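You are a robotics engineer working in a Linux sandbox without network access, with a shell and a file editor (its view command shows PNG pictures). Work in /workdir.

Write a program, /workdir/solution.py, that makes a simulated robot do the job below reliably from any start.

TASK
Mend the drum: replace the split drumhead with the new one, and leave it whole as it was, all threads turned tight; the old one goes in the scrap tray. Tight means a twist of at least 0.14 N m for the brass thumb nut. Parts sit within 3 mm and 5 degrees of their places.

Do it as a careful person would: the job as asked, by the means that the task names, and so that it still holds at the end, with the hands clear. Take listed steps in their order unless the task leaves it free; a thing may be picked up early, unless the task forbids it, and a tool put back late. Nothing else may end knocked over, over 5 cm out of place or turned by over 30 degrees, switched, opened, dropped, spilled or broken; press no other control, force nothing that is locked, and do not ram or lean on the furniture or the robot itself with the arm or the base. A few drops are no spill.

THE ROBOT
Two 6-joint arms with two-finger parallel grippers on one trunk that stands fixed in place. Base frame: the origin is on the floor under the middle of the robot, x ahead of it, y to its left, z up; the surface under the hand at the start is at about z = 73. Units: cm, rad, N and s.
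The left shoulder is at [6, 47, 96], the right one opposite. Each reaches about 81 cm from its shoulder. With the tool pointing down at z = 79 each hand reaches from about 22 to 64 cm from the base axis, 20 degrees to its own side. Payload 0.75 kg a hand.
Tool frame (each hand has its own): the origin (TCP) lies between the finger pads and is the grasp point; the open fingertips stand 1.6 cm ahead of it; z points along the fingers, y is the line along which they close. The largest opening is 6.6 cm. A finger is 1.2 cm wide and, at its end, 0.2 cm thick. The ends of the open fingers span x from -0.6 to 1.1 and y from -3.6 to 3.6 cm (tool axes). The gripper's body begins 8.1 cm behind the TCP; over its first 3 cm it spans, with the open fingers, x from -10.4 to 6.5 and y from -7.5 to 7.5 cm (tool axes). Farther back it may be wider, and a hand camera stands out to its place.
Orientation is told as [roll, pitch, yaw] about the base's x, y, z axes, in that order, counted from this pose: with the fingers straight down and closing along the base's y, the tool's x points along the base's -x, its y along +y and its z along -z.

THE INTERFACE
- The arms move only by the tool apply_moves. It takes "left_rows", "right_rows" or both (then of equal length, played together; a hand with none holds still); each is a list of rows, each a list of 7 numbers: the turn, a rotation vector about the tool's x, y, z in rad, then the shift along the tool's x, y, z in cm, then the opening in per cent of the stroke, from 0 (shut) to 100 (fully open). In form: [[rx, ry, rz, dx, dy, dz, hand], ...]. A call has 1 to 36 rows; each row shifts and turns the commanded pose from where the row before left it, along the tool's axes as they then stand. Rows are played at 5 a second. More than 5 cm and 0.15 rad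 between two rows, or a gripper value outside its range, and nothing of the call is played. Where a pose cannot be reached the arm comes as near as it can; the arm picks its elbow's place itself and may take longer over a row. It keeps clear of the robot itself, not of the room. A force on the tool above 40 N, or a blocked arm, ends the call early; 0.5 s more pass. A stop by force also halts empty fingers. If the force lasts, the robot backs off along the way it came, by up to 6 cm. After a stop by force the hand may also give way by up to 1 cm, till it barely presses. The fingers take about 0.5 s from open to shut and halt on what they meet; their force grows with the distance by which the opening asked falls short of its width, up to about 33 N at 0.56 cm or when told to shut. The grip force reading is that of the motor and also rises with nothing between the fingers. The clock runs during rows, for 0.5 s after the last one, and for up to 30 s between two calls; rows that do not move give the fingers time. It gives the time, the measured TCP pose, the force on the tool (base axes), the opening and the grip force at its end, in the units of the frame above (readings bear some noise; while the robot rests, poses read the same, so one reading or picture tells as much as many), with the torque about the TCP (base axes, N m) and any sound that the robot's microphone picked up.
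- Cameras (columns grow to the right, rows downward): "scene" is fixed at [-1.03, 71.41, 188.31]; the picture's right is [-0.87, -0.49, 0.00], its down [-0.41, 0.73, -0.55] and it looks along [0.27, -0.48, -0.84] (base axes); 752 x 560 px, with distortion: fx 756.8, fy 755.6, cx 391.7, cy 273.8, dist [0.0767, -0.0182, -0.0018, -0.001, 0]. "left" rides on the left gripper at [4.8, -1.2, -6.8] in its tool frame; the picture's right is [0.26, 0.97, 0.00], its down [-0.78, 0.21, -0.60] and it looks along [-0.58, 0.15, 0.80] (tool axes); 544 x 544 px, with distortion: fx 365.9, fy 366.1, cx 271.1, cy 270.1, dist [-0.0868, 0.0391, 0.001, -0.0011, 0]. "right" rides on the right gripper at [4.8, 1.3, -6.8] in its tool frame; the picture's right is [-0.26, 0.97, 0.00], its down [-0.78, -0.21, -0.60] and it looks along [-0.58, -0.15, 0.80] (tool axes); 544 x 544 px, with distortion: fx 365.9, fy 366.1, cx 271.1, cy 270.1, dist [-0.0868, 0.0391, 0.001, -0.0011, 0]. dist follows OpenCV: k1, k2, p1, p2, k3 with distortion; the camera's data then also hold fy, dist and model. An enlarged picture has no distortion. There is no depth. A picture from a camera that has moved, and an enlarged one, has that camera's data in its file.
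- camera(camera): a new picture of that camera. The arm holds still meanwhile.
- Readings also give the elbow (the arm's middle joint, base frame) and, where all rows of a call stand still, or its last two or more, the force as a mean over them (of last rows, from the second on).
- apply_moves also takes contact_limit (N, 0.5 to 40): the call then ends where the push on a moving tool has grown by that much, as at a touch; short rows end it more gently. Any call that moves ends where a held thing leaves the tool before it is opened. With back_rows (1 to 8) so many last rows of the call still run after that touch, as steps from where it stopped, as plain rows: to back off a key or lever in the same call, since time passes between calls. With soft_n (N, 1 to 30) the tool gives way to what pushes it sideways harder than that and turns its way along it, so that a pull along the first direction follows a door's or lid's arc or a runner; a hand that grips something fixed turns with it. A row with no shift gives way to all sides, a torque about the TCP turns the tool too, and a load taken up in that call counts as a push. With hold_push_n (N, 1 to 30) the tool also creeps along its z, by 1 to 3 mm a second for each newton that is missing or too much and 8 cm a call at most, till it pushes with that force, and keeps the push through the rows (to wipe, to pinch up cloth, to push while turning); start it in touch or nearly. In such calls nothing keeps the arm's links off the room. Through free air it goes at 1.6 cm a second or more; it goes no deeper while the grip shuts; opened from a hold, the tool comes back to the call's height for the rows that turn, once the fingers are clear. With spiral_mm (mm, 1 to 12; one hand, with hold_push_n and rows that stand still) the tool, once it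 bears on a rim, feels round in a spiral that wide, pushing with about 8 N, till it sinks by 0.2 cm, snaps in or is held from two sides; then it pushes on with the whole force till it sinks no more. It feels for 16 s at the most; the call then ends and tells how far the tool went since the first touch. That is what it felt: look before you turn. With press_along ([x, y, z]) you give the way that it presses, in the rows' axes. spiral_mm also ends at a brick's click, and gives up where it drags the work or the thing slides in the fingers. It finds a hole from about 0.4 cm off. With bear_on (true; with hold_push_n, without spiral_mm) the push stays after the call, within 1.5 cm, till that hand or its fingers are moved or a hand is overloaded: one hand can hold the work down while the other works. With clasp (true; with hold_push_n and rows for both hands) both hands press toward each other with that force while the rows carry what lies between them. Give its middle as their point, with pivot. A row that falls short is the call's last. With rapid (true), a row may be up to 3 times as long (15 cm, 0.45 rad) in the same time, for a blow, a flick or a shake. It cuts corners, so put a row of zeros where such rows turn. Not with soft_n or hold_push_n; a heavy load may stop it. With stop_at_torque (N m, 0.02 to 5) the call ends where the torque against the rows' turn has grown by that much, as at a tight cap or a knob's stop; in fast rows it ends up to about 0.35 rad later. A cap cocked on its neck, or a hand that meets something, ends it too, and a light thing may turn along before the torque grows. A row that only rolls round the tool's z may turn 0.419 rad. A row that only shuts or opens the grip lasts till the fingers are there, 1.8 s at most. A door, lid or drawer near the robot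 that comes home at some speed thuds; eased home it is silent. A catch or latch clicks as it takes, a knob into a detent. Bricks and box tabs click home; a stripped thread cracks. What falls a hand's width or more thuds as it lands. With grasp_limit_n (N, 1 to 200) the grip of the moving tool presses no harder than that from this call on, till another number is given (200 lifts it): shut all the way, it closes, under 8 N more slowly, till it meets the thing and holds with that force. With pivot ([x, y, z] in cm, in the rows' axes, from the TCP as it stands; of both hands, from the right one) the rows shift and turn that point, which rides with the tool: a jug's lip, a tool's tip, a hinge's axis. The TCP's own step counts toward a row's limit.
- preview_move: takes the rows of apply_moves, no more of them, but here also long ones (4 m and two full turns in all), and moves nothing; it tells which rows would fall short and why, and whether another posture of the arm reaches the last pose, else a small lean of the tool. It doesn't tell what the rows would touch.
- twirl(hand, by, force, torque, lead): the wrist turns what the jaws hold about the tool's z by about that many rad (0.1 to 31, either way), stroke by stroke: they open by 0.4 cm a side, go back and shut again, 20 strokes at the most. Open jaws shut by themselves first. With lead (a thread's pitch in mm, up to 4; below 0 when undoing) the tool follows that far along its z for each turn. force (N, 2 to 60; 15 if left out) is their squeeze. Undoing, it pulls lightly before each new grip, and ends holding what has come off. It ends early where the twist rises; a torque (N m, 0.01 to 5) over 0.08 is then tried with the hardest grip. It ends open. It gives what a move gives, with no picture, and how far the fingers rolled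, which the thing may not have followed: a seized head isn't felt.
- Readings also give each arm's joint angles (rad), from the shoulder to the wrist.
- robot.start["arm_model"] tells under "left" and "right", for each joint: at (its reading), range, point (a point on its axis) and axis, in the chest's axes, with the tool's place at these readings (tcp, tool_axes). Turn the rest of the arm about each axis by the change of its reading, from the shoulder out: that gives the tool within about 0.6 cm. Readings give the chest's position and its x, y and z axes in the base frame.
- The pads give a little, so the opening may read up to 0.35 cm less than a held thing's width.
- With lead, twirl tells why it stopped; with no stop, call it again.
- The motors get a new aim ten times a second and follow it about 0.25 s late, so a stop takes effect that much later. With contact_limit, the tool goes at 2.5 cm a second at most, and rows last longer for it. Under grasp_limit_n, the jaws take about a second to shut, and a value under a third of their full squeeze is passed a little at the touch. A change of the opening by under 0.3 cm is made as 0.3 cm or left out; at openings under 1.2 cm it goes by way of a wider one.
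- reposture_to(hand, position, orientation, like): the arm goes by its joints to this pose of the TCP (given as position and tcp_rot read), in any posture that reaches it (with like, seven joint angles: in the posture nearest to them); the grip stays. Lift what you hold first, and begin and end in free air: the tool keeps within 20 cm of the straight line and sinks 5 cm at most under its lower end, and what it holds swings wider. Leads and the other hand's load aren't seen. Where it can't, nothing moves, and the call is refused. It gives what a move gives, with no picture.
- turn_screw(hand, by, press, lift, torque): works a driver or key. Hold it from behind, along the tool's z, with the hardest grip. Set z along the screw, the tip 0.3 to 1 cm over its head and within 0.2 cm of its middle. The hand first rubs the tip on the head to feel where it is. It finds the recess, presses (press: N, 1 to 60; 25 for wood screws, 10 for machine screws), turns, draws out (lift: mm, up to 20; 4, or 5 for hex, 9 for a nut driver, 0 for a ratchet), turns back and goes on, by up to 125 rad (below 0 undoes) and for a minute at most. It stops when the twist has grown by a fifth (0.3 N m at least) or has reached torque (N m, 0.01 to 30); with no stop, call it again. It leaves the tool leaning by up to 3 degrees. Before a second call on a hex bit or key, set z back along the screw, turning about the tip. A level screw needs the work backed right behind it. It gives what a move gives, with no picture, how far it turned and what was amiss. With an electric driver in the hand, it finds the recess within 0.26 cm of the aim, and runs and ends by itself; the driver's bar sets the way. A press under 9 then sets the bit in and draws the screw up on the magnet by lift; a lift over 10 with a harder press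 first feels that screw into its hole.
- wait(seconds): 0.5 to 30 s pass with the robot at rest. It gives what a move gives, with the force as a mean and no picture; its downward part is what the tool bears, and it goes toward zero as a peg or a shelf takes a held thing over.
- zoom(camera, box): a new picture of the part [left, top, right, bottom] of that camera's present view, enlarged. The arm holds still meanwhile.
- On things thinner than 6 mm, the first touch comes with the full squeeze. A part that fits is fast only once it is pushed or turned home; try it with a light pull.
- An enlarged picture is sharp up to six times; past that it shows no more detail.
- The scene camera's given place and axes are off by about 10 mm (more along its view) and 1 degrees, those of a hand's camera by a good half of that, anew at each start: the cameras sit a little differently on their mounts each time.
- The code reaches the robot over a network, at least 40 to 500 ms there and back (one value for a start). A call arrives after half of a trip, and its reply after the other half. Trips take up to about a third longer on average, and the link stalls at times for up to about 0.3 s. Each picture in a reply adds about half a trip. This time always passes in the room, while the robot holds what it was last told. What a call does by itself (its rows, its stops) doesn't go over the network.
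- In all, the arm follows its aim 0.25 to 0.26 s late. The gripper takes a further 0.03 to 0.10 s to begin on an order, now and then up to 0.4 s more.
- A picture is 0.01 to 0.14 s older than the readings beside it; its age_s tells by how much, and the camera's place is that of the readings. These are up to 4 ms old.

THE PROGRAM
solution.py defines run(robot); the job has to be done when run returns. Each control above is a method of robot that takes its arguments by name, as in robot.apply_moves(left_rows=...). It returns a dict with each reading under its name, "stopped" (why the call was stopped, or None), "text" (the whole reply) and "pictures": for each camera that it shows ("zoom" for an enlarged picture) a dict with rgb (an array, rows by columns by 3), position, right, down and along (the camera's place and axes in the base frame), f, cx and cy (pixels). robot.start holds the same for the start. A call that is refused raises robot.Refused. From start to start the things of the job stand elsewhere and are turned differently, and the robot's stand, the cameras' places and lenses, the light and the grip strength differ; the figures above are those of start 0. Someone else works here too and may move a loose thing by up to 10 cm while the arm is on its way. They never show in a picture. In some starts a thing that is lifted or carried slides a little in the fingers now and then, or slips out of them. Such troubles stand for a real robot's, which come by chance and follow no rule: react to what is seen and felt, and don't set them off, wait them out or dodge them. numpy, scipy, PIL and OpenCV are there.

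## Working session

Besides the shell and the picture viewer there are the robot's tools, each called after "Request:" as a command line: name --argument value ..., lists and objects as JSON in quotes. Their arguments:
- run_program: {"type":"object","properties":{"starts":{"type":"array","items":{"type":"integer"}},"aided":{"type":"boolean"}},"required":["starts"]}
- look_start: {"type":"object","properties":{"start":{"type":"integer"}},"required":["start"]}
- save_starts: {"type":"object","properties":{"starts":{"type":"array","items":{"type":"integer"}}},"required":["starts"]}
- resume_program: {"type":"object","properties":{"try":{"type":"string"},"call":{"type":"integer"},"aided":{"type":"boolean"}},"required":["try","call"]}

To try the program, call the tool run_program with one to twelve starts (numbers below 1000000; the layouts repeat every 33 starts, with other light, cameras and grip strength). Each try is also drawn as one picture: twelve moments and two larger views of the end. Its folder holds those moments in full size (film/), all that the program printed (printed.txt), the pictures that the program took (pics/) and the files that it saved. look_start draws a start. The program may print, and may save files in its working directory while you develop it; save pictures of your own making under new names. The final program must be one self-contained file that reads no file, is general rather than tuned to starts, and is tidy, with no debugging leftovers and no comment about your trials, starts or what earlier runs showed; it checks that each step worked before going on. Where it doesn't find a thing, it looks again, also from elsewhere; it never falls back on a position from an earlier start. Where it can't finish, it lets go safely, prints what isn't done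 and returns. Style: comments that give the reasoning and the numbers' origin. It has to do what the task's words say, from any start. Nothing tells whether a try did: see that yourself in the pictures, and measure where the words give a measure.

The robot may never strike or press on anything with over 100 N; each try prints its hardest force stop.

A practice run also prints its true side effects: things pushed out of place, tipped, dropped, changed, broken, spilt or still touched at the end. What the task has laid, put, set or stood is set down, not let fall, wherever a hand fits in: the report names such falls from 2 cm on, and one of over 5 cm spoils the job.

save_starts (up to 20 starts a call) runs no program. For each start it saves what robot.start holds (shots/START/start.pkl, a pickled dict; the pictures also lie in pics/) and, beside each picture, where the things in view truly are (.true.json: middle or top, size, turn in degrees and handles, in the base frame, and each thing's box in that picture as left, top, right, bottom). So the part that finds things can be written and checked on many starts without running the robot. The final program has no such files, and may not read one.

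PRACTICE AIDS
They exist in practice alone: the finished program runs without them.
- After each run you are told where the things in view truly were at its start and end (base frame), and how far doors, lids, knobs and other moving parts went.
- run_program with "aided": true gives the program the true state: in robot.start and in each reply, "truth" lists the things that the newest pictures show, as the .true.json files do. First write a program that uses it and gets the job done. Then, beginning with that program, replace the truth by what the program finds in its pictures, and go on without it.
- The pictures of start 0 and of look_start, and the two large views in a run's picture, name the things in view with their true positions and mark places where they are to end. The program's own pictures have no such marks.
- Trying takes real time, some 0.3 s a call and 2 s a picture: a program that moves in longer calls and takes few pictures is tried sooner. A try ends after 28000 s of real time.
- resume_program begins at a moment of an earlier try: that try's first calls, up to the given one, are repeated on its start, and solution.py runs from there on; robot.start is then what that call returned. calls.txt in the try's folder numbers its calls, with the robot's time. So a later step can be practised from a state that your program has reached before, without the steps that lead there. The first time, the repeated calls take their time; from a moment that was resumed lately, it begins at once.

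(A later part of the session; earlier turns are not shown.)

```bash
cd /workdir && cat parts/15_models.py parts/17_find.py parts/18_bench.py
```

```text
# ---------------------------------------------------------------- the parts' shapes
# Sizes in cm, measured on close pictures; heights count from the table under the shell.

TABLE = 73.0
ORIGIN, NOTHING = np.zeros(3), np.zeros((0, 3))
STUD_CIRCLE, STUD_R, STUD_TOP = 10.4, 0.27, 6.3
SHELL_R, SHELL_TOP = 7.57, 5.5
RING_R, RING_FOOT, RING_TOP = 8.37, 4.3, 5.0              # a head, seated on the shell
SKIN_R, SKIN = 7.8, 5.7
HOOP_IN, HOOP_OUT, HOOP_TOP = 7.9, 8.37, 6.86
EAR_END, EAR_HALF, EAR_TOP = 11.46, 1.06, 5.33
NUT_R, NECK_R, BORE_R, NECK_H, NUT_H = 1.04, 0.6, 0.29, 1.35, 2.38
TRAY_HALF, TRAY_TOP, TRAY_FLOOR = 11.0, 2.8, 0.4
REST_R, REST_TOP = 5.0, 5.0                               # the block under the new head
TIP, PAD_MIDDLE = 1.6, 0.37                               # the fingertips along the tool's z and x


def stud(k):
    return heading(k * math.pi / 3) * STUD_CIRCLE


def finger_edges(width, side, back):
    """Far inner and near outer edge of a finger, `back` cm behind its tip (tool frame)."""
    return (np.array([-0.117 - 0.357 * back, side * (width / 2 + 0.097 * back), TIP - back]),
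            np.array([0.859 + 0.202 * back, side * (width / 2 + 0.18 + 0.426 * back), TIP - back]))


def open_fingers(eye):
    o = Outline(eye)
    for side in (1, -1):
        outward = np.array([0.0, side, 0.0])
        o.line(finger_edges(STROKE, side, 0.1)[0], finger_edges(STROKE, side, 4.5)[0], 24, -outward, DARK)
        o.line(finger_edges(STROKE, side, 0.15)[1], finger_edges(STROKE, side, 2.2)[1], 20, outward, DARK)
        y = side * (STROKE / 2 + 0.014)
        o.line(np.array([0.0, y, TIP]), np.array([0.7, y, TIP]), 8, -outward, DARK)
    return o


def finger_hulls(width):
    """Convex pieces that together cover both fingers (tool frame)."""
    for side in (1, -1):
        blade = []
        for back in range(9):
            far, near = finger_edges(width, side, back)
            blade += [far, near, [near[0], side * width / 2, near[2]], [far[0], near[1], far[2]]]
        yield np.array(blade)
        yield np.array([[x, side * (width / 2 + y), z] for x in (-2.0, 1.45)
                        for y in (1.2, 3, 5, 8) for z in (-0.6, -2.5, -4.5, -6)])


def add_nut(o, c, z):
    """A thumb nut standing on its neck at height z."""
    o.tubes += [(c, -1, NUT_R, z + NECK_H, z + NUT_H), (c, -1, NECK_R, z, z + NECK_H)]
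    o.circle(c, BORE_R, z + NUT_H, 12, DARK)
    o.circle(c, NUT_R, z + NUT_H, 24, BRASS, facing=-1)
    o.circle(c, NUT_R, z + NECK_H, 24, BRASS if o.detail == 1 else ANY, facing=1)
    o.flanks(c, NUT_R, z + NECK_H, z + NUT_H, 4, BRASS)
    o.flanks(c, NECK_R, z, z + NECK_H, 4, BRASS)


def add_hoop(o):
    o.tubes.append((ORIGIN, HOOP_IN, HOOP_OUT, RING_TOP, HOOP_TOP))
    o.circle(ORIGIN, HOOP_IN, HOOP_TOP, 90)
    o.circle(ORIGIN, HOOP_OUT, HOOP_TOP, 90, facing=-1 if o.detail == 1 else 0)
    for k in range(6):
        yaw = k * math.pi / 3
        e, t, z = heading(yaw), heading(yaw + math.pi / 2), UP * EAR_TOP
        o.boxes.append((yaw, [HOOP_IN, -EAR_HALF, RING_TOP], [EAR_END, EAR_HALF, EAR_TOP]))
        for s in (t, -t):
            o.line(e * 8.5 + s * EAR_HALF + z, e * EAR_END + s * EAR_HALF + z, 7, s)
        o.line(e * EAR_END - t * EAR_HALF + z, e * EAR_END + t * EAR_HALF + z, 5, e)


def add_shell(o, stud_top):
    o.tubes.append((ORIGIN, -1, SHELL_R, 0, SHELL_TOP))
    o.circle(ORIGIN, SHELL_R, 0, 60, BLUE, facing=1)
    o.flanks(ORIGIN, SHELL_R, 0, RING_FOOT, 5, BLUE)
    for k in range(6):
        o.boxes.append((k * math.pi / 3, [7.5, -0.6, 1.4], [11.1, 0.6, 2.6]))
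        o.flanks(stud(k), STUD_R, 2.6, stud_top, round(2.2 * (stud_top - 2.6)))


def add_head(o):
    o.tubes += [(ORIGIN, -1, RING_R, RING_FOOT, RING_TOP), (ORIGIN, -1, SKIN_R, RING_TOP, SKIN)]
    o.circle(ORIGIN, SKIN_R, SKIN, 90, LIGHT)
    o.circle(ORIGIN, RING_R, RING_FOOT, 90, facing=1)
    o.circle(ORIGIN, RING_R, RING_TOP, 90, facing=-1)


def add_tray(o):
    for k in range(4):
        e, t = heading(k * math.pi / 2), heading((k + 1) * math.pi / 2)
        middle = e * TRAY_HALF + UP * (0 if o.eye @ e > TRAY_HALF else TRAY_TOP)
        o.line(middle - 9 * t, middle + 9 * t, 30, e, BLUE)


class Shape:
    """What the finder needs to know of a thing: its outline, the rim to look for first (half
    width and height; round unless it has four corners), and how often it repeats in a turn."""

    def __init__(self, draw, rim, height, repeats):
        self.draw, self.rim, self.height, self.repeats = draw, rim, height, repeats

    def __call__(self, eye):
        o = Outline(eye)
        self.draw(o)
        return o


def drum_shape(nuts, hoop, head):
    """The drum as far as it is put together; `nuts` tells how high each stands above its ear."""
    def draw(o):
        add_shell(o, RING_TOP if hoop else STUD_TOP)
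        if hoop:
            add_hoop(o)
            o.tubes.append((ORIGIN, -1, RING_R, RING_FOOT, RING_TOP))
            o.circle(ORIGIN, RING_R, RING_FOOT, 60, facing=1)
        elif head:
            add_head(o)
        else:
            o.circle(ORIGIN, SHELL_R, SHELL_TOP, 90, facing=-1)
        for k, lift in nuts.items():
            add_nut(o, stud(k), EAR_TOP + lift)
    if hoop:
        return Shape(draw, HOOP_IN, HOOP_TOP, 6)
    return Shape(draw, SKIN_R, SKIN, 6) if head else Shape(draw, SHELL_R, SHELL_TOP, 6)


NUT = Shape(lambda o: add_nut(o, ORIGIN, 0.0), NUT_R, NUT_H, 0)
HOOP = Shape(add_hoop, HOOP_IN, HOOP_TOP, 6)
SHELL = Shape(lambda o: add_shell(o, STUD_TOP), SHELL_R, SHELL_TOP, 6)
HEAD = Shape(add_head, SKIN_R, SKIN, 0)
TRAY = Shape(add_tray, TRAY_HALF, TRAY_TOP, 4)


# ---------------------------------------------------------------- finding things on the table

CELL = 0.5
GRID_X, GRID_Y = np.arange(14, 84, CELL), np.arange(-90, 90, CELL)
GRID = np.stack(np.meshgrid(GRID_X, GRID_Y, indexing="ij"), -1)


def top_view(shot, image, z, fineness=1):
    """An image of the shot laid on the level plane at height z, and where that is in view."""
    xs, ys = (a[0] + CELL * ((np.arange(len(a) * fineness) + 0.5) / fineness - 0.5) for a in (GRID_X, GRID_Y))
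    X = apply(inv(shot.T), np.stack([*np.meshgrid(xs, ys, indexing="ij"), np.full((len(xs), len(ys)), z)], -1))
    uv = shot.project(X)
    return cv2.remap(image, uv.astype(np.float32), None, cv2.INTER_LINEAR), shot.shows(uv) & (X[..., 2] > 3)


def edge_directions(shot, z):
    """Edges in the top view as complex numbers with the angle doubled, so that sides don't count."""
    planes, seen = top_view(shot, shot.planes * np.float32([1, 1.5]), z, 3)
    g = (cv2.Sobel(planes, -1, 0, 1) + 1j * cv2.Sobel(planes, -1, 1, 0)) / 8
    field = (g * g).sum(-1)
    field *= cv2.erode(seen.astype(np.uint8), np.ones((3, 3))) / (np.abs(field) + 0.03 ** 2)
    return field.reshape(len(GRID_X), 3, len(GRID_Y), 3).mean((1, 3))


def rim_pattern(shape, yaw):
    """The edge directions that the shape's rim makes, with half a centimetre of tolerance."""
    a = np.arange(-32, 33) * CELL
    w = (a[:, None] + 1j * a) * np.exp(-1j * yaw)
    if shape.repeats == 4:
        size, direction = np.maximum(abs(w.real), abs(w.imag)), np.sign(abs(w.real) - abs(w.imag))
    else:
        size, direction = abs(w), w * w / (abs(w) ** 2 + 1e-9)
    return np.exp(-0.5 * ((size - shape.rim) / 0.5) ** 2) * direction * np.exp(2j * yaw)


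def candidates(shot, shape, near, allowed, count=3):
    """Level poses at the height of `near`, in the allowed cells, where a rim like the shape's shows."""
    field = edge_directions(shot, near[2, 3] + shape.height)
    yaws = np.arange(0, math.pi / 2, 0.1) if shape.repeats == 4 else [0.0]
    votes = np.stack([sum(cv2.filter2D(part(field), -1, part(rim_pattern(shape, yaw)), borderType=cv2.BORDER_CONSTANT)
                          for part in (np.real, np.imag)) for yaw in yaws])
    votes *= allowed
    for _ in range(count):
        k, i, j = np.unravel_index(votes.argmax(), votes.shape)
        if votes[k, i, j] < 10:  # a whole rim gives about a hundred
            return
        yield flat(*GRID[i, j], near[2, 3], yaws[k])
        votes *= np.linalg.norm(GRID - GRID[i, j], axis=-1) > 3


def turned_like(T, other, repeats):
    """Of the poses that look the same as T, the one turned most like `other`."""
    turn = bearing((inv(other) @ T)[:3, 0])
    return T @ flat(0, 0, 0, (wrap(turn, 2 * math.pi / repeats) if repeats else 0) - turn)


def match(shots, shape, T, tilt=0.01, rise=0.3, step=0.15, cover=None):
    """Fit a thing that stands within eight steps (cm) of T."""
    turn = (0.6 * step, 0.12 * step) if shape.repeats else None
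    twists = lattice((8 * step, step), (8 * step, step), None, None, None, turn)
    found = search_edges(shots, shape, T, twists, cover=cover)
    return fit_edges(shots, shape, found, [2, 2, rise, tilt, tilt, 0.1 if turn else 1e-4], (10, 6, 4), cover=cover)


def match_turned(shot, shape, T, pivot, swing, **looseness):
    """Like `match`, for a thing that may also have turned by `swing` about a point of its own."""
    best = Fit(T)
    for turn in sorted(np.arange(-int(swing / 0.08), int(swing / 0.08) + 1) * 0.08, key=abs):
        fit = match([shot], shape, T @ flat(*pivot, turn) @ pose(-pivot), **looseness)
        if fit.share > best.share + 0.02:
            best = fit
        if best.share > 0.88:  # a fit that is off by an ear's width stays under 0.75
            break
    return best


def find(shot, shape, near, within, others=(), **looseness):
    """The best fit of the shape within so far of the pose `near`, and clear of the other things."""
    best, allowed = Fit(near), np.linalg.norm(GRID - near[:2, 3], axis=-1) < within
    for thing in others:
        allowed &= thing.gap(GRID) > 0
    for T in candidates(shot, shape, near, allowed):
        yaws = bearing(near[:3, 0]) + np.arange(-3, 3) * math.pi / 18 if shape.repeats == 6 else [0.0]
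        for yaw in yaws:
            fit = match([shot], shape, T @ flat(0, 0, 0, yaw), **looseness)
            if fit.count > 60 and fit.share > best.share:
                best = fit
    best.T = turned_like(best.T, near, shape.repeats)
    if shape.repeats == 6 and best.count:  # where nuts are missing, one of the six turns fits better
        fits = [fit_edges([shot], shape, best.T @ flat(0, 0, 0, k * math.pi / 3), [0.1] * 3 + [0.005] * 3, (4,))
                for k in range(6)]
        best = max(fits, key=lambda fit: fit.share + 0.04 * (fit is fits[0]))
    return best


def bare_table(shots):
    """The grid cells that any shot shows in the table's colour."""
    bare = np.zeros(GRID.shape[:2], bool)
    for shot in shots:
        colour, seen = top_view(shot, cv2.blur(shot.rgb.astype(np.float32), (3, 3)), TABLE)
        r, g, b = np.moveaxis(colour, -1, 0)
        tint = np.dstack([r - b, 2 * g - r - b]) / (r + g + b + 1)[..., None]
        warm = seen & (tint[..., 0] > 0.06) & (r > 40)
        if warm.sum() > 500:
            bare |= warm & (np.abs(tint - np.median(tint[warm], 0)).max(-1) < 0.035)
    return cv2.morphologyEx(bare.astype(np.uint8), cv2.MORPH_OPEN, np.ones((3, 3))) > 0


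# ---------------------------------------------------------------- room on the table

PLATFORM_EDGE, PLATFORM_TOP = 19.5, 83.5  # the robot's own stand
CLUTTER_TOP = 100.0                       # whatever is not part of the job is taken to be this tall

# Corners of the gripper's rail, motor housing, camera and wrist (tool frame).
GRIPPER = np.array([[x, y, z] for xs, ys, zs in (((-2.0, 2.3), (-7.5, -4, 4, 7.5), (-7.5, -10)),
                                                 ((-11, -6), (-3, 3), (-8.5, -13.5)),
                                                 ((4, 8.5), (-3.5, 3.5), (-6, -10)),
                                                 ((-4, 4), (-4, 4), (-15, -20, -24)))
                    for x in xs for y in ys for z in zs])


class Thing:
    """Something that stands on the table: its pose, its footprint and its height."""

    def __init__(self, T, half, top, square=False):
        self.T, self.half, self.top, self.square = T, half, top, square

    @property
    def at(self):
        return self.T[:3, 3]

    def gap(self, P):
        """Level distance from the footprint to each point; below zero inside it."""
        o = (P[..., :2] - self.at[:2]) @ self.T[:2, :2]
        if not self.square:
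            return np.linalg.norm(o, axis=-1) - self.half
        o = np.abs(o) - self.half
        return np.linalg.norm(np.maximum(o, 0), axis=-1) + np.minimum(o.max(-1), 0)


class Bench:
    """The table's edges, the things of the job, and the clutter that has to be left alone."""

    def __init__(self, bare, things):
        self.things = things
        for thing in things:
            bare = bare | (thing.gap(GRID) < 3.5)  # with the strip that it hides from the cameras
        _, labels, stats, _ = cv2.connectedComponentsWithStats(
            cv2.morphologyEx(bare.astype(np.uint8), cv2.MORPH_OPEN, np.ones((9, 9))))
        top = labels == 1 + stats[1:, cv2.CC_STAT_AREA].argmax()
        # Floor of the table's colour makes bulges, so each edge is taken where most of it lies.
        columns = top[:, top.sum(0) > 40]
        self.near = max(GRID_X[int(np.percentile(columns.argmax(0), 75))], PLATFORM_EDGE + 1.5)
        rows = top[(GRID_X > self.near + 3) & (GRID_X < self.near + 35)]
        self.right = GRID_Y[int(np.percentile(rows.argmax(1), 80))]
        self.left = GRID_Y[-1 - int(np.percentile(rows[:, ::-1].argmax(1), 80))]
        clutter = ~bare & (self.from_edge(GRID) > 4)
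        clutter = cv2.morphologyEx(clutter.astype(np.uint8), cv2.MORPH_OPEN, np.ones((4, 4)))
        self.clutter = cv2.distanceTransform(1 - clutter, cv2.DIST_L2, 5) * CELL

    def from_edge(self, P):
        return np.minimum(P[..., 0] - self.near, np.minimum(P[..., 1] - self.right, self.left - P[..., 1]))

    def from_clutter(self, P):
        i = np.round((P[..., :2] - GRID[0, 0]) / CELL).astype(int)
        return self.clutter[np.clip(i[..., 0], 0, len(GRID_X) - 1), np.clip(i[..., 1], 0, len(GRID_Y) - 1)]

    def room(self, P, besides=()):
        """Level distance from each point to the nearest thing or clutter."""
        return np.min([self.from_clutter(P)] + [t.gap(P) for t in self.things if t not in besides], 0)

    def clearance(self, P, besides=()):
        """How far the nearest of the points stays from everything, over it or beside it."""
        z = P[:, 2]
        gaps = [z - TABLE, np.maximum(P[:, 0] - PLATFORM_EDGE, z - PLATFORM_TOP),
                np.maximum(self.from_clutter(P), z - CLUTTER_TOP)]
        gaps += [np.maximum(t.gap(P), z - TABLE - t.top) for t in self.things if t not in besides]
        return float(np.min(gaps))
```

```bash
cd /workdir && cat parts/20_arm.py parts/30_calib.py
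```

```text
# ---------------------------------------------------------------- the arms

class Trouble(Exception):
    """A step that did not work and could not be put right."""


class Arm:
    """One arm, moved in true coordinates.

    Friction gives each joint a dead band: it moves only once its command leads it by BAND, and
    gravity shifts that band by SAG. Every move therefore adds the lead that its direction needs,
    and `lead` remembers where the command was left. Both tables come from stepping the joints.
    """

    BAND = np.array([0.0015, 0.012, 0.007, 0.003, 0.0035, 0.0025])
    SAG = np.array([0.0, 0.014, -0.007, 0.0, 0.006, 0.0])
    SLIP = np.array([0.0012, 0.002, 0.002, 0.003, 0.003, 0.004])  # least step a joint makes
    ELBOW_LEAST = 0.5                                             # the arm is straight at 0.2

    def __init__(self, robot, side, start):
        self.robot, self.side = robot, side
        self.sign = 1 if side == "left" else -1
        self.chain = Chain(start["arm_model"][side], np.array(start["chest position"]))
        self.offset, self.lead, self.opening = np.zeros(6), np.zeros(6), 100.0
        self.load = NOTHING  # points of what the hand holds (tool frame)
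        self.read(start)
        self.stated_mount = inv(self.chain.forward(self.q)[0]) @ Shot(start["pictures"][side]).T
        self.mount = self.stated_mount

    def read(self, reply):
        key = self.side + "_"
        turn = Rotation.from_euler("xyz", reply[key + "tcp_rot"]).as_matrix()
        self.q = np.array(reply[key + "joint angles"])[Chain.JOINTS]
        self.refine(pose(reply[key + "position"], turn @ TOOL_DOWN))
        self.width, self.force = reply[key + "width"], np.array(reply[key + "force"])
        self.reply = reply

    def refine(self, stated):
        """The stated pose is told more finely than the joint angles, so take them from it."""
        q = self.chain.inverse(stated, self.q)
        if q is not None and np.abs(q - self.q).max() < 0.1:
            self.q = q

    @property
    def T(self):
        return self.chain.forward(self.q + self.offset)[0]

    def call(self, control, **arguments):
        self.read(getattr(self.robot, control)(**arguments))
        if self.reply["stopped"]:
            self.lead = self.SAG.copy()  # a stop sets the command to where the arm is
        return self.reply

    def drifted(self, before, joints=slice(6)):
        """Resting joints creep or get pushed, while their command stays."""
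        most = np.maximum(self.BAND, np.abs(self.lead))
        self.lead[joints] = np.clip(self.lead + before - self.q, -most, most)[joints]

    def picture(self):
        shot, before = Shot(self.robot.camera(camera=self.side)["pictures"][self.side]), self.q
        self.refine(shot.T @ inv(self.stated_mount))
        self.drifted(before)
        shot.q, shot.T = self.q, self.T @ self.mount
        return shot

    def look(self):
        """A picture in which the fingers are marked as covering the view."""
        shot = self.picture()
        for hull in finger_hulls(self.width):
            shot.hide(apply(self.T, hull))
        return shot

    def solve(self, T, q=None):
        """Joint readings for the true pose T, or None where that is too near a limit."""
        q = self.chain.inverse(T, (self.q if q is None else q) + self.offset)
        if q is None:
            return None
        q = q - self.offset
        low, high = self.chain.limits.T
        usable = (q > low + 0.05).all() and (q < high - 0.05).all()
        return q if usable and q[2] > self.ELBOW_LEAST and q[4] > 0.15 else None

    def posture(self, T):
        """Joint readings for T with the elbow up and the wrist bent down or aside, or None."""
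        toward = self.toward(T[:3, 3] - 20 * T[:3, 2]) * self.chain.axes[0, 2]  # the wrist is 20 cm back
        for forearm in (0.0, 1.3, -1.3):
            for roll in (0.0, 2.0, -2.0):
                q = self.solve(T, np.array([toward, 0.4, 1.4, forearm, 1.3, roll]))
                if q is not None and abs(q[3]) < 2.0:
                    return q
        return None

    def through(self, poses):
        """The posture for the first of the poses from which the others follow in turn, or None."""
        first = q = self.posture(poses[0])
        for T in poses[1:]:
            before, q = q, None if q is None else self.solve(T, q)
            if q is None or np.abs(q - before).max() > 1.0:
                return None
        return first

    def line(self, poses, step, turn):
        """Joint way points for straight lines through the poses, or None."""
        way, q, A = [], self.q, self.T
        for B in poses:
            x = untwist(inv(A) @ B)
            n = int(max(norm(x[:3]) / step, norm(x[3:]) / turn)) + 1
            for i in range(1, n + 1):
                q = self.solve(blend(A, B, i / n), q)
                if q is None:
                    return None
                way.append(q)
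            A = B
        return way

    def rows(self, way):
        """Rows that take the joints through the way points; also the lead they end with."""
        lead, last, rows = np.clip(self.lead, -self.BAND, self.BAND), self.q.copy(), []
        A = self.chain.forward(self.q + self.lead - self.SAG)[0]
        for q in way:
            moving = np.abs(q - last) > self.SLIP / 2
            lead[moving] = (np.sign(q - last) * self.BAND)[moving]
            last[moving] = q[moving]
            B = self.chain.forward(q + lead - self.SAG)[0]
            x = untwist(inv(A) @ B)
            n = int(max(norm(x[:3]) / 4.9, norm(x[3:]) / 0.148)) + 1  # a row's limits
            for i in range(n):
                y = untwist(inv(blend(A, B, i / n)) @ blend(A, B, (i + 1) / n))
                rows.append([*map(float, y[3:]), *map(float, y[:3]), self.opening])
            A = B
        return rows, lead

    def follow(self, way, touching=False, **options):
        """Play the way points; returns why that was stopped, or None. Where they end in a touch,
        what the joints fall short by is further lead."""
        rows, self.lead = self.rows(way)
        for i in range(0, len(rows), 36):
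            reply = self.call("apply_moves", **{self.side + "_rows": rows[i:i + 36]}, **options)
            if reply["stopped"]:
                return reply["stopped"]
        if touching:
            self.lead += way[-1] - self.q
        return None

    def move(self, *poses, step=3.5, turn=0.12, width=None, **options):
        """Go in straight lines through the poses, `step` cm a row (five rows a second)."""
        way = self.line(poses, step, turn)
        if way is None:
            raise Trouble(f"the {self.side} hand cannot reach {poses[-1][:3, 3].round(1)}")
        if width is not None:
            self.opening = 100 * width / STROKE
        return self.follow(way, **options)

    def swing(self, *stops, width=None, pace=1.0):
        """Go through these joint readings in straight lines of the joints."""
        way = []
        for a, b in zip((self.q,) + stops, stops):
            travel = norm(self.chain.forward(b)[0][:3, 3] - self.chain.forward(a)[0][:3, 3])
            n = int(max(travel / 3.5, np.abs(b - a).max() / 0.12) / pace) + 1
            way += [a + (b - a) * i / n for i in range(1, n + 1)]
        if width is not None:
            self.opening = 100 * width / STROKE
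        return self.follow(way)

    def settle(self, T, within=(0.1, 0.1, 0.15), angle=0.02, tries=6, point=ORIGIN):
        """Trim until `point` (tool frame) is where T puts it, within so much along each of the
        tool's axes. Joints move in small jumps, so each trim moves only those joints whose jump
        helps more than its scatter harms."""
        weight = np.kron(np.eye(2), T[:3, :3].T) / np.r_[within, angle, angle, 2 * angle][:, None]
        for attempt in range(tries + 1):
            now, J = self.chain.forward(self.q + self.offset)
            e = weight @ np.r_[apply(T, point) - apply(now, point), rotvec(T[:3, :3] @ now[:3, :3].T)]
            if np.abs(e).max() < 1 or attempt == tries:
                LOG('   settled', attempt, e)  #dbg
                return np.abs(e).max() < 1
            J[:3] += np.cross(J[3:].T, now[:3, :3] @ point).T
            J = weight @ J
            options = []
            for bits in range(1, 64):
                used = np.array([bits >> i & 1 for i in range(6)], bool)
                d = np.zeros(6)
                d[used] = np.linalg.lstsq(J[:, used], e, rcond=None)[0]
                d = np.sign(d) * np.maximum(np.abs(d), self.SLIP)
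                scatter = J * self.SLIP * np.where(d * self.lead < 0, 1.0, 0.5)
                options.append((norm(J @ d - e) ** 2 + (scatter[:, used] ** 2).sum(), bits, d))
            q0, l0 = self.q, self.lead  #dbg
            self.follow([self.q + min(options)[2]])
            TRIM(self.side, l0, min(options)[2], self.q - q0)  #dbg

    def wrist(self, rows, **options):
        """Play rows that leave the arm's other joints alone; if those get pushed, their lead changes."""
        before = self.q
        stopped = self.call("apply_moves", **{self.side + "_rows": rows}, **options)["stopped"]
        if not stopped:
            self.drifted(before, slice(5))
        return stopped

    def hand(self, width, force=None):
        self.opening = 100 * width / STROKE
        self.wrist([[0.0] * 6 + [self.opening]], **({} if force is None else {"grasp_limit_n": force}))
        return self.width

    def roll(self, angle, pace=0.41, **options):
        """Turn the wrist alone, `pace` rad a row; returns why that was stopped, or None."""
        n = max(math.ceil(abs(angle) / pace), 1)
        return self.wrist([[0.0, 0.0, float(angle) / n, 0.0, 0.0, 0.0, self.opening]] * n, **options)

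    @property
    def rolled(self):
        """The wrist's turn from its middle, counted about the tool's z."""
        return -self.sign * self.q[5]

    def upright(self, p, rolled):
        """The pose with the fingers straight down at p and the wrist rolled about that far."""
        return downward(p, self.toward(p) - rolled + self.sign * self.offset[5])

    def plumb(self, p):
        """The pose with the fingers straight down at p, turned as they are now."""
        return downward(p, bearing(-self.T[:3, 0]))

    def viewing(self, target, distance, lean, yaw=0.0, roll=0.0):
        """The tool pose that shows the target between the open fingertips."""
        R = rot(UP * self.toward(target)) @ rot([0, -lean, 0]) @ rot(UP * yaw) @ rot([roll, 0, 0]) @ TOOL_DOWN
        eye = self.mount[:3, 3]
        return pose(target - R @ (eye + distance * unit(np.array([0.5, 0, TIP]) - eye)), R)

    def toward(self, p):
        return bearing(p[:2] - self.chain.shoulder[:2])

    def distance(self, P):
        return np.linalg.norm(P[..., :2] - self.chain.shoulder[:2], axis=-1)


# ---------------------------------------------------------------- calibration

def root(information):
    values, vectors = np.linalg.eigh(information)
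    return (vectors * np.sqrt(np.maximum(values, 0))).T


class Calibration:
    """Joint offsets and camera mounts of both arms, from pictures of the fingers and of the
    whole drum, which stands level on the table while they are taken."""

    # Joint offsets, then mount shift and turn: the errors that the robot's description gives.
    SPREAD = np.array([0.01, 0.01, 0.01, 0.03, 0.03, 0.05, 0.5, 0.5, 0.5, 0.006, 0.006, 0.006])

    def __init__(self, arms, drum):
        self.arms, self.fingers, self.views = arms, [], []
        self.x = self.guess = np.r_[np.zeros(24), drum[:2, 3], bearing(drum[:3, 0])]

    def unpack(self, x, arm):
        own = x[12 * self.arms.index(arm):][:12]
        return own[:6], twist(own[6:]) @ arm.stated_mount

    @staticmethod
    def drum(x):
        return flat(x[24], x[25], TABLE, x[26])

    def residuals(self, x):
        out = [(x - self.guess) / np.r_[self.SPREAD, self.SPREAD, 10, 10, 0.5]]
        for arm, seen, weight in self.fingers:
            out.append(weight @ untwist(inv(self.unpack(x, arm)[1] @ seen)))
        for arm, q, seen, weight in self.views:
            offset, mount = self.unpack(x, arm)
            out.append(weight @ untwist(inv(arm.chain.forward(q + offset)[0] @ mount @ seen) @ self.drum(x)))
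        return np.concatenate(out)

    def solve(self):
        """Update the arms; returns the drum's pose."""
        self.x = least_squares(self.residuals, self.x, loss="soft_l1", f_scale=2.0, x_scale="jac").x
        for arm in self.arms:
            arm.offset, arm.mount = self.unpack(self.x, arm)
        return self.drum(self.x)

    def sound(self):
        """Whether each arm has views enough, and they agree to within their stated errors."""
        enough = all(sum(v[0] is arm for v in self.views) >= 4 and any(f[0] is arm for f in self.fingers)
                     for arm in self.arms)
        return enough and np.mean(self.residuals(self.x) ** 2) < 1.5

    def add_fingers(self, arm, shot):
        """`shot` shows the arm's own open fingers, unmasked."""
        T = arm.T
        if not any(entry[0] is arm for entry in self.fingers):
            for _ in range(2):
                T = search_edges([shot], open_fingers, T, lattice(*[(1.5, 0.1)] * 3), blur=3)
        fit = fit_edges([shot], open_fingers, T, [1, 1, 1, 0.01, 0.01, 0.01])
        if fit.share > 0.7:
            self.fingers.append((arm, inv(shot.T) @ fit.T, root(fit.information)))
        return fit.share > 0.7

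    def add_drum(self, arm, shot, fit):
        # The arm's own model is good to about 0.4 mm and 2 mrad, however sharp the picture.
        slack = np.diag([0.04, 0.04, 0.04, 0.002, 0.002, 0.002]) ** 2
        covariance = np.linalg.inv(fit.information + np.eye(6)) + slack
        self.views.append((arm, shot.q, inv(shot.T) @ fit.T, root(np.linalg.inv(covariance))))
```

```bash
cd /workdir && cat parts/40_workshop.py parts/50_shift.py
```

```text
# ---------------------------------------------------------------- seeing and getting about

REACH = 56.0   # level distance from a shoulder at which the fingers can still work straight down
SEEN = 0.72    # share of its edges that a thing in view shows; other things give 0.5 at most
APART = 17.0   # between the two hands' axes; at 11 the robot's own guard steps in
MOVED = 13.0   # how far from its last place a loose thing is looked for


class Workshop:
    """Both arms, what is known of the table, and how far the drum is taken apart."""

    # Bearing toward the robot's middle, distance from the shoulder and lean of each survey view.
    SURVEY = [(1.1, 28, 0.05), (0.8, 40, 0.25), (0.0, 36, 0.25), (0.15, 22, -0.1)]
    # Distance, lean, yaw and roll of the calibration views: they turn each wrist joint both ways.
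    CALIBRATION = [(32, 0.1, 0, 0), (27, 0, -0.8, 0), (27, 0, 0.8, 0),
                   (24, 0.5, 0, 0), (26, 0.1, 0, 0.3), (26, 0.1, 0, -0.3)]

    def __init__(self, robot):
        self.arms = [Arm(robot, side, robot.start) for side in ("left", "right")]
        self.nuts = {k: 0.0 for k in range(6)}  # those on their studs, and how high above the ear
        self.hoop_on = self.head_on = True
        self.bench = None

    @property
    def drum_shape(self):
        return drum_shape(self.nuts, self.hoop_on, self.head_on)

    def other(self, arm):
        return self.arms[1 - self.arms.index(arm)]

    @staticmethod
    def home(arm):
        return arm.posture(downward([24, arm.sign * 42, 108], 0))

    def survey(self):
        """Calibrate both arms on the drum, then map the table with the same pictures."""
        for arm in self.arms:
            arm.swing(self.home(arm))
        for height in (112, 118):
            shots = []
            for arm in self.arms:
                for inward, distance, lean in self.SURVEY:
                    yaw = -arm.sign * inward
                    place = arm.chain.shoulder * [1, 1, 0] + heading(yaw) * distance + UP * height
                    arm.swing(arm.posture(pose(place, rot(UP * yaw) @ rot([0, -lean, 0]) @ TOOL_DOWN)))
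                    shots.append((arm, arm.picture()))
            drum = self.best_of(shots, self.drum_shape, TABLE, tilt=0.06, rise=2)
            drum = None if drum is None else self.calibrate(drum, shots)
            if drum is None:
                continue
            self.drum = Thing(drum, EAR_END, EAR_TOP + NUT_H + 0.7)
            head = self.best_of(shots, HEAD, TABLE - 0.5, others=[self.drum])  # its rest is lower than the shell
            tray = self.best_of(shots, TRAY, TABLE, others=[self.drum])
            if head is not None and tray is not None:
                self.new_head, self.tray = Thing(head, RING_R, SKIN - 0.5), Thing(tray, TRAY_HALF, TRAY_TOP, True)
                self.drum_home = Thing(drum, EAR_END, 0.0)
                self.bench = Bench(bare_table([s for _, s in shots]), [self.drum, self.new_head, self.tray])
                LOG('bench', drum[:2, 3], head[:2, 3], tray[:2, 3], self.bench.near, self.bench.right, self.bench.left)  #dbg
                return
        raise Trouble("the drum, the new head and the tray were not all found")

    def best_of(self, shots, shape, z, **options):
        """The level pose from the nearest of the shots that show the shape well, or None."""
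        found = []
        for arm, shot in shots:
            self.place_shot(arm, shot)
            fit = find(shot, shape, flat(45, 0, z), 100, **options)
            if fit.share > 0.8:
                found.append((norm(fit.T[:3, 3] - shot.T[:3, 3]) - 100 * fit.share, len(found), fit.T))
        return levelled(min(found)[2], z) if found else None

    @staticmethod
    def place_shot(arm, shot):
        """Give a shot taken with open fingers the pose that the newest calibration tells."""
        T = arm.chain.forward(shot.q + arm.offset)[0]
        shot.T, shot.hidden[:] = T @ arm.mount, 0
        for hull in finger_hulls(STROKE):
            shot.hide(apply(T, hull))

    def calibrate(self, drum, shots):
        """Returns the drum's pose, or None. The views are taken anew if they disagree, as they do
        where the drum is moved meanwhile."""
        for _ in range(3):
            calibration = Calibration(self.arms, drum)
            for arm in self.arms:
                for i, (distance, lean, yaw, roll) in enumerate(self.CALIBRATION):
                    postures = (arm.posture(arm.viewing(drum[:3, 3] + UP * 6, distance, lean + more, yaw, roll))
                                for more in (0, 0.15, 0.3, 0.45, 0.6))
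                    q = next((q for q in postures if q is not None), None)
                    if q is None:
                        continue
                    arm.swing(q)
                    shot = arm.picture()
                    if i < 3 and calibration.add_fingers(arm, shot):
                        calibration.solve()
                    self.place_shot(arm, shot)
                    shots.append((arm, shot))
                    fit = find(shot, self.drum_shape, drum, MOVED, tilt=0.06, rise=2)
                    if fit.share > SEEN:
                        fit = fit_edges([shot], self.drum_shape, fit.T, [2, 2, 2, 0.06, 0.06, 0.1], (6, 4))
                        calibration.add_drum(arm, shot, fit)
                        drum = calibration.solve()
                    LOG('cal', arm.side, i, round(fit.share, 2), fit.count, untwist(inv(drum) @ fit.T))  #dbg
                arm.swing(self.home(arm))
            LOG('cal', calibration.x, (calibration.residuals(calibration.x) ** 2).sum())  #dbg
            if calibration.sound():
                return drum
        return None

    def clearance(self, arm, T, besides=()):
        fingers = [[0, side * (arm.opening * STROKE / 200 + 0.3), TIP] for side in (1, -1)]
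        return self.bench.clearance(apply(T, np.vstack([GRIPPER, fingers, arm.load])), besides)

    def go(self, arm, q, width=None, pace=1.0, company=False):
        """Swing to q through free air, by a higher way where the direct one passes too close.
        The other arm makes way first, unless its company is wanted."""
        other = self.other(arm)
        if not company and np.abs(other.q - self.home(other)).max() > 0.2:
            self.go(other, self.home(other), company=True)
        A, B = (arm.chain.forward(x + arm.offset)[0] for x in (arm.q, q))
        margin = min(2.0, self.clearance(arm, A) - 0.2, self.clearance(arm, B) - 0.2)
        for rise, inward in ((0, 0), (3, 0), (6, 0), (3, 8), (6, 8), (10, 0), (10, 12), (16, 12)):
            stops = [self.raised(arm, arm.q, rise), self.raised(arm, q, rise), q] if rise else [q]
            if inward:
                stops.insert(1, self.raised(arm, (arm.q + q) / 2, rise, inward))
            way = [a + (b - a) * t for a, b in zip([arm.q] + stops, stops) for t in np.linspace(0.05, 1, 20)]
            if all(self.clearance(arm, arm.chain.forward(x + arm.offset)[0]) > margin for x in way):
                break
        else:
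            stops = [self.raised(arm, arm.q, 10), self.home(arm), self.raised(arm, q, 10), q]
        LOG('go', arm.side, B[:3, 3], 'rise', rise, len(stops), round(margin, 1))  #dbg
        return arm.swing(*stops, width=width, pace=pace)

    @staticmethod
    def raised(arm, q, rise, inward=0.0):
        """The posture that much higher and nearer; drawn in more where it would be out of reach."""
        T = arm.chain.forward(q + arm.offset)[0]
        for more in (0.0, 0.3, 0.6, 1.0):
            higher = arm.solve(shifted(T, rise * UP - (inward + more * rise) * heading(arm.toward(T[:3, 3]))), q)
            if higher is not None:
                return higher
        return q

    def view(self, arm, target, distance, yaw=0.0, **options):
        """Take the hand to where it sees the target; returns the picture, or None."""
        for lean in (0, 0.15, -0.15, 0.3, -0.3, 0.45, 0.6, 0.75):
            T = arm.viewing(target, distance, lean, yaw)
            q = arm.posture(T) if self.clearance(arm, T) > 3 else None
            if q is not None:
                self.go(arm, q, None if len(arm.load) else STROKE, **options)
                return arm.look()
        return None

    def locate(self, thing, shape, name, arm=None, **looseness):
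        """Bring a thing's pose up to date, from farther and farther off until it is seen. Returns
        the pose as fitted, with its tilt and height, and the picture."""
        arm = arm or min(self.arms, key=lambda a: a.distance(thing.at))
        others = [t for t in self.bench.things if t.half > REST_R and t.gap(thing.at) > 0]
        for looker, distance, yaw in ((arm, 27, 0), (arm, 38, 0.5), (self.other(arm), 38, 0), (arm, 42, -0.5)):
            shot = self.view(looker, thing.at + UP * shape.height, distance, yaw)
            if shot is None:
                continue
            fit = match([shot], shape, thing.T, **looseness)
            if fit.share < SEEN + 0.13:
                fit = max(fit, find(shot, shape, thing.T, MOVED, others, **looseness), key=lambda f: f.share)
            keep(shot, name, (shape, fit.T)); LOG('locate', name, round(fit.share, 2), fit.count, untwist(inv(thing.T) @ fit.T))  #dbg
            if fit.share > SEEN:
                thing.T = levelled(fit.T, thing.at[2])
                return fit.T, shot
        raise Trouble(f"the {name} is not to be seen")

    def close_look(self, shot, thing, shape, pivot=ORIGIN, swing=0.0, step=0.1, tilt=0.005, rise=0.12):
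        """Fit a thing in a picture from close by; its pose as this camera tells it, or None."""
        fit = match_turned(shot, shape, thing.T, pivot, swing, tilt=tilt, rise=rise, step=step)
        keep(shot, 'close', (shape, fit.T)); LOG('close', round(fit.share, 2), fit.count, untwist(inv(thing.T) @ fit.T))  #dbg
        if fit.share < SEEN - 0.1 or fit.count < 30:  # reflections take more edges at this range
            return None
        thing.T = levelled(fit.T, thing.at[2])
        return fit.T

    def watch(self, arm, poses):
        """Take the other hand to where it sees the drum, well apart from this hand at these poses,
        and fit the drum. Whatever it measures near there shares its errors with that fit."""
        eye, target = self.other(arm), self.drum.at + UP * 6
        shaft = np.outer(np.linspace(-24, TIP, 9), UP)
        busy = np.vstack([apply(T, shaft) for T in poses])
        for distance, lean in ((27, 0.1), (27, 0.25), (31, 0.25), (31, 0.4), (36, 0.4), (36, 0.55), (42, 0.55), (42, 0.7)):
            T = eye.viewing(target, distance, lean)
            q = eye.posture(T)
            apart = np.linalg.norm(apply(T, shaft)[:, None] - busy, axis=-1).min()
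            if q is not None and apart > APART and self.clearance(eye, T) > 3:
                LOG('watch', distance, lean, apart)  #dbg
                self.go(eye, q, STROKE, company=True)
                return
        raise Trouble("the drum cannot be watched by the free hand")

    def watched(self, arm):
        """The other hand's picture, with this hand marked as covering the view."""
        shot = self.other(arm).look()
        arm.picture()  # its pose at about the same moment
        for hull in (*finger_hulls(arm.width), GRIPPER):
            shot.hide(apply(arm.T, hull), 8)
        return shot

    def free_spots(self, arm, near, room, edge, handle=0.0):
        """Places on the table with so much room, the nearest to `near` first. The arm reaches a
        point that lies `handle` short of each."""
        bench, distance = self.bench, arm.distance(GRID) - handle
        free = ((bench.room(GRID) > room) & (self.drum_home.gap(GRID) > room) & (bench.from_edge(GRID) > edge)
                & (bench.from_clutter(GRID) > max(room + 2, 11)) & (distance > 26) & (distance < REACH - 3))
        spots = GRID[::2, ::2][free[::2, ::2]]
        order = np.argsort(np.linalg.norm(spots - near[:2], axis=1))
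        return np.c_[spots[order], np.full(len(order), TABLE)]


# ---------------------------------------------------------------- holding the hoop's wall

HARD = 200.0  # this grasp limit lifts the limit: about 33 N
ROLL = 2.9    # the wrist rolls 3.05 rad either way


class Dragging(Workshop):
    """The arms stand far apart, so part of the stud circle is beyond both. The drum is then
    drawn nearer and turned by the hoop's wall, and put back afterwards."""

    def wall_grips(self):
        """Each arm with each tool pose (hoop's frame) that has the wall between the pads, with the
        fingertips a quarter centimetre over the skin. Midway between two ears the wall has a slight
        kink that lets it swivel in the grip, so it is taken an eighth of the way to either side."""
        for arm in self.arms:
            for a in np.add.outer(np.arange(6), (0.375, 0.625)).ravel() * math.pi / 3:
                for side in (1, -1):
                    p = heading(a) * (HOOP_IN + HOOP_OUT) / 2 + UP * (SKIN + 0.25 + TIP)
                    yield arm, downward(p, a + side * math.pi / 2) @ pose([-PAD_MIDDLE, 0, 0])

    @staticmethod
    def followed(arm, poses):
        """For how many of these upright tool poses in a row the arm's reach and wrist roll suffice."""
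        rolled = np.unwrap([wrap(arm.toward(T[:3, 3]) - bearing(-T[:3, 0])) for T in poses])
        good = (np.abs(rolled) < ROLL - 0.1) & (arm.distance(np.array(poses)[:, :3, 3]) < REACH + 1.5)
        return int(np.r_[good, False].argmin())

    def grip_wall(self, arm, thing, shape, grip):
        """Close on the wall of the hoop, on the drum or off it; False where it was not there."""
        q = arm.posture(shifted(thing.T @ grip, UP * 4))
        if q is None:
            return False
        self.go(arm, q, 3.0)
        T = self.close_look(arm.look(), thing, shape)
        if T is None:
            return False
        G = downward(apply(T, grip[:3, 3]), bearing(-(T @ grip)[:3, 0]))
        arm.move(shifted(G, UP * 1.8), G, step=1.0)
        arm.settle(G, (0.3, 0.2, 0.12))
        held = 0.1 < arm.hand(0, HARD) < 0.8
        LOG('wall', arm.side, arm.width, untwist(inv(G) @ arm.T))  #dbg
        if not held:
            self.let_go(arm, 3.0)
        return held

    @staticmethod
    def let_go(arm, width, rise=4.0):
        arm.hand(width)
        arm.load = NOTHING
        arm.move(shifted(arm.T, UP * rise), step=1.5)

    def shift_drum(self, goal):
        for _ in range(9):
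            self.locate(self.drum, self.drum_shape, "drum")
            off = untwist(inv(self.drum.T) @ goal)
            LOG('shift', off, brief(self.arms[0].robot, 'shell'))  #dbg
            if norm(off[:3]) < 0.8 and abs(off[5]) < 0.06:
                return
            way = [blend(self.drum.T, goal, t) for t in np.linspace(0, 1, 21)]

            def worth(option):
                poses = [T @ option[1] for T in way]
                n = self.followed(option[0], poses)
                return n, -option[0].distance(poses[0][:3, 3]) - option[0].distance(poses[max(n - 1, 0)][:3, 3])

            arm, grip = max(self.wall_grips(), key=worth)
            n = worth((arm, grip))[0]
            if n < 2:
                break
            if self.grip_wall(arm, self.drum, self.drum_shape, grip):
                grip = inv(self.drum.T) @ arm.T
                steps = int((n - 1) / 20 * (norm(off[:3]) + 8 * abs(off[5]))) + 1  # about 1 cm each
                arm.move(*[blend(self.drum.T, way[n - 1], (i + 1) / steps) @ grip for i in range(steps)], step=1.5)
                self.drum.T = levelled(arm.T @ inv(grip), TABLE)
                self.let_go(arm, 3.0)
        raise Trouble("the drum could not be brought where it was needed")

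    def in_reach(self, hands):
        """The studs, each with an arm, that can be worked on now; `hands` lists the arms for each."""
        options = [(arm.distance(apply(self.drum.T, stud(k))), k, arm) for k in hands for arm in hands[k]]
        return [(k, arm) for distance, k, arm in sorted(options, key=lambda o: o[:2]) if distance < REACH]

    def bring_in_reach(self, hands):
        """Move the drum to where most of these studs are in reach, by the shortest way there and home."""
        self.locate(self.drum, self.drum_shape, "drum")
        bench, start, home = self.bench, self.drum.at, self.drum_home
        places = GRID[np.linalg.norm(GRID - start[:2], axis=-1) < 14]
        ways = start[:2] + np.linspace(0, 1, 9)[:, None, None] * (places - start[:2])
        # Room for the ears, the shell well on the table, and the fingers clear of the robot's stand.
        for room, need in ((bench.room(ways, [self.drum]), EAR_END + 1.5), (bench.from_edge(ways), SHELL_R + 3),
                           (ways[..., 0] - PLATFORM_EDGE, STUD_CIRCLE + 5.5)):
            places = np.where((room.min(0) > min(need, room[0, 0] - 0.5))[:, None], places, np.nan)
        places = places[np.isfinite(places[:, 0])]
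        detour = np.linalg.norm(places - start[:2], axis=1) + np.linalg.norm(places - home.at[:2], axis=1)
        now, best = bearing(self.drum.T[:3, 0]), (-np.inf,)
        for turn in np.arange(-3.0, 3.01, 0.05):
            count = sum(np.any([arm.distance(places + (rot(UP * (now + turn)) @ stud(k))[:2]) < REACH - 1.3
                                for arm in hands[k]], 0) for k in hands)
            score = 100 * count - detour - 8 * (abs(turn) + abs(wrap(now + turn - bearing(home.T[:3, 0]))))
            best = max(best, (score.max(), *places[score.argmax()], now + turn))
        LOG('bring', best, start, now)  #dbg
        self.shift_drum(flat(best[1], best[2], TABLE, best[3]))
```

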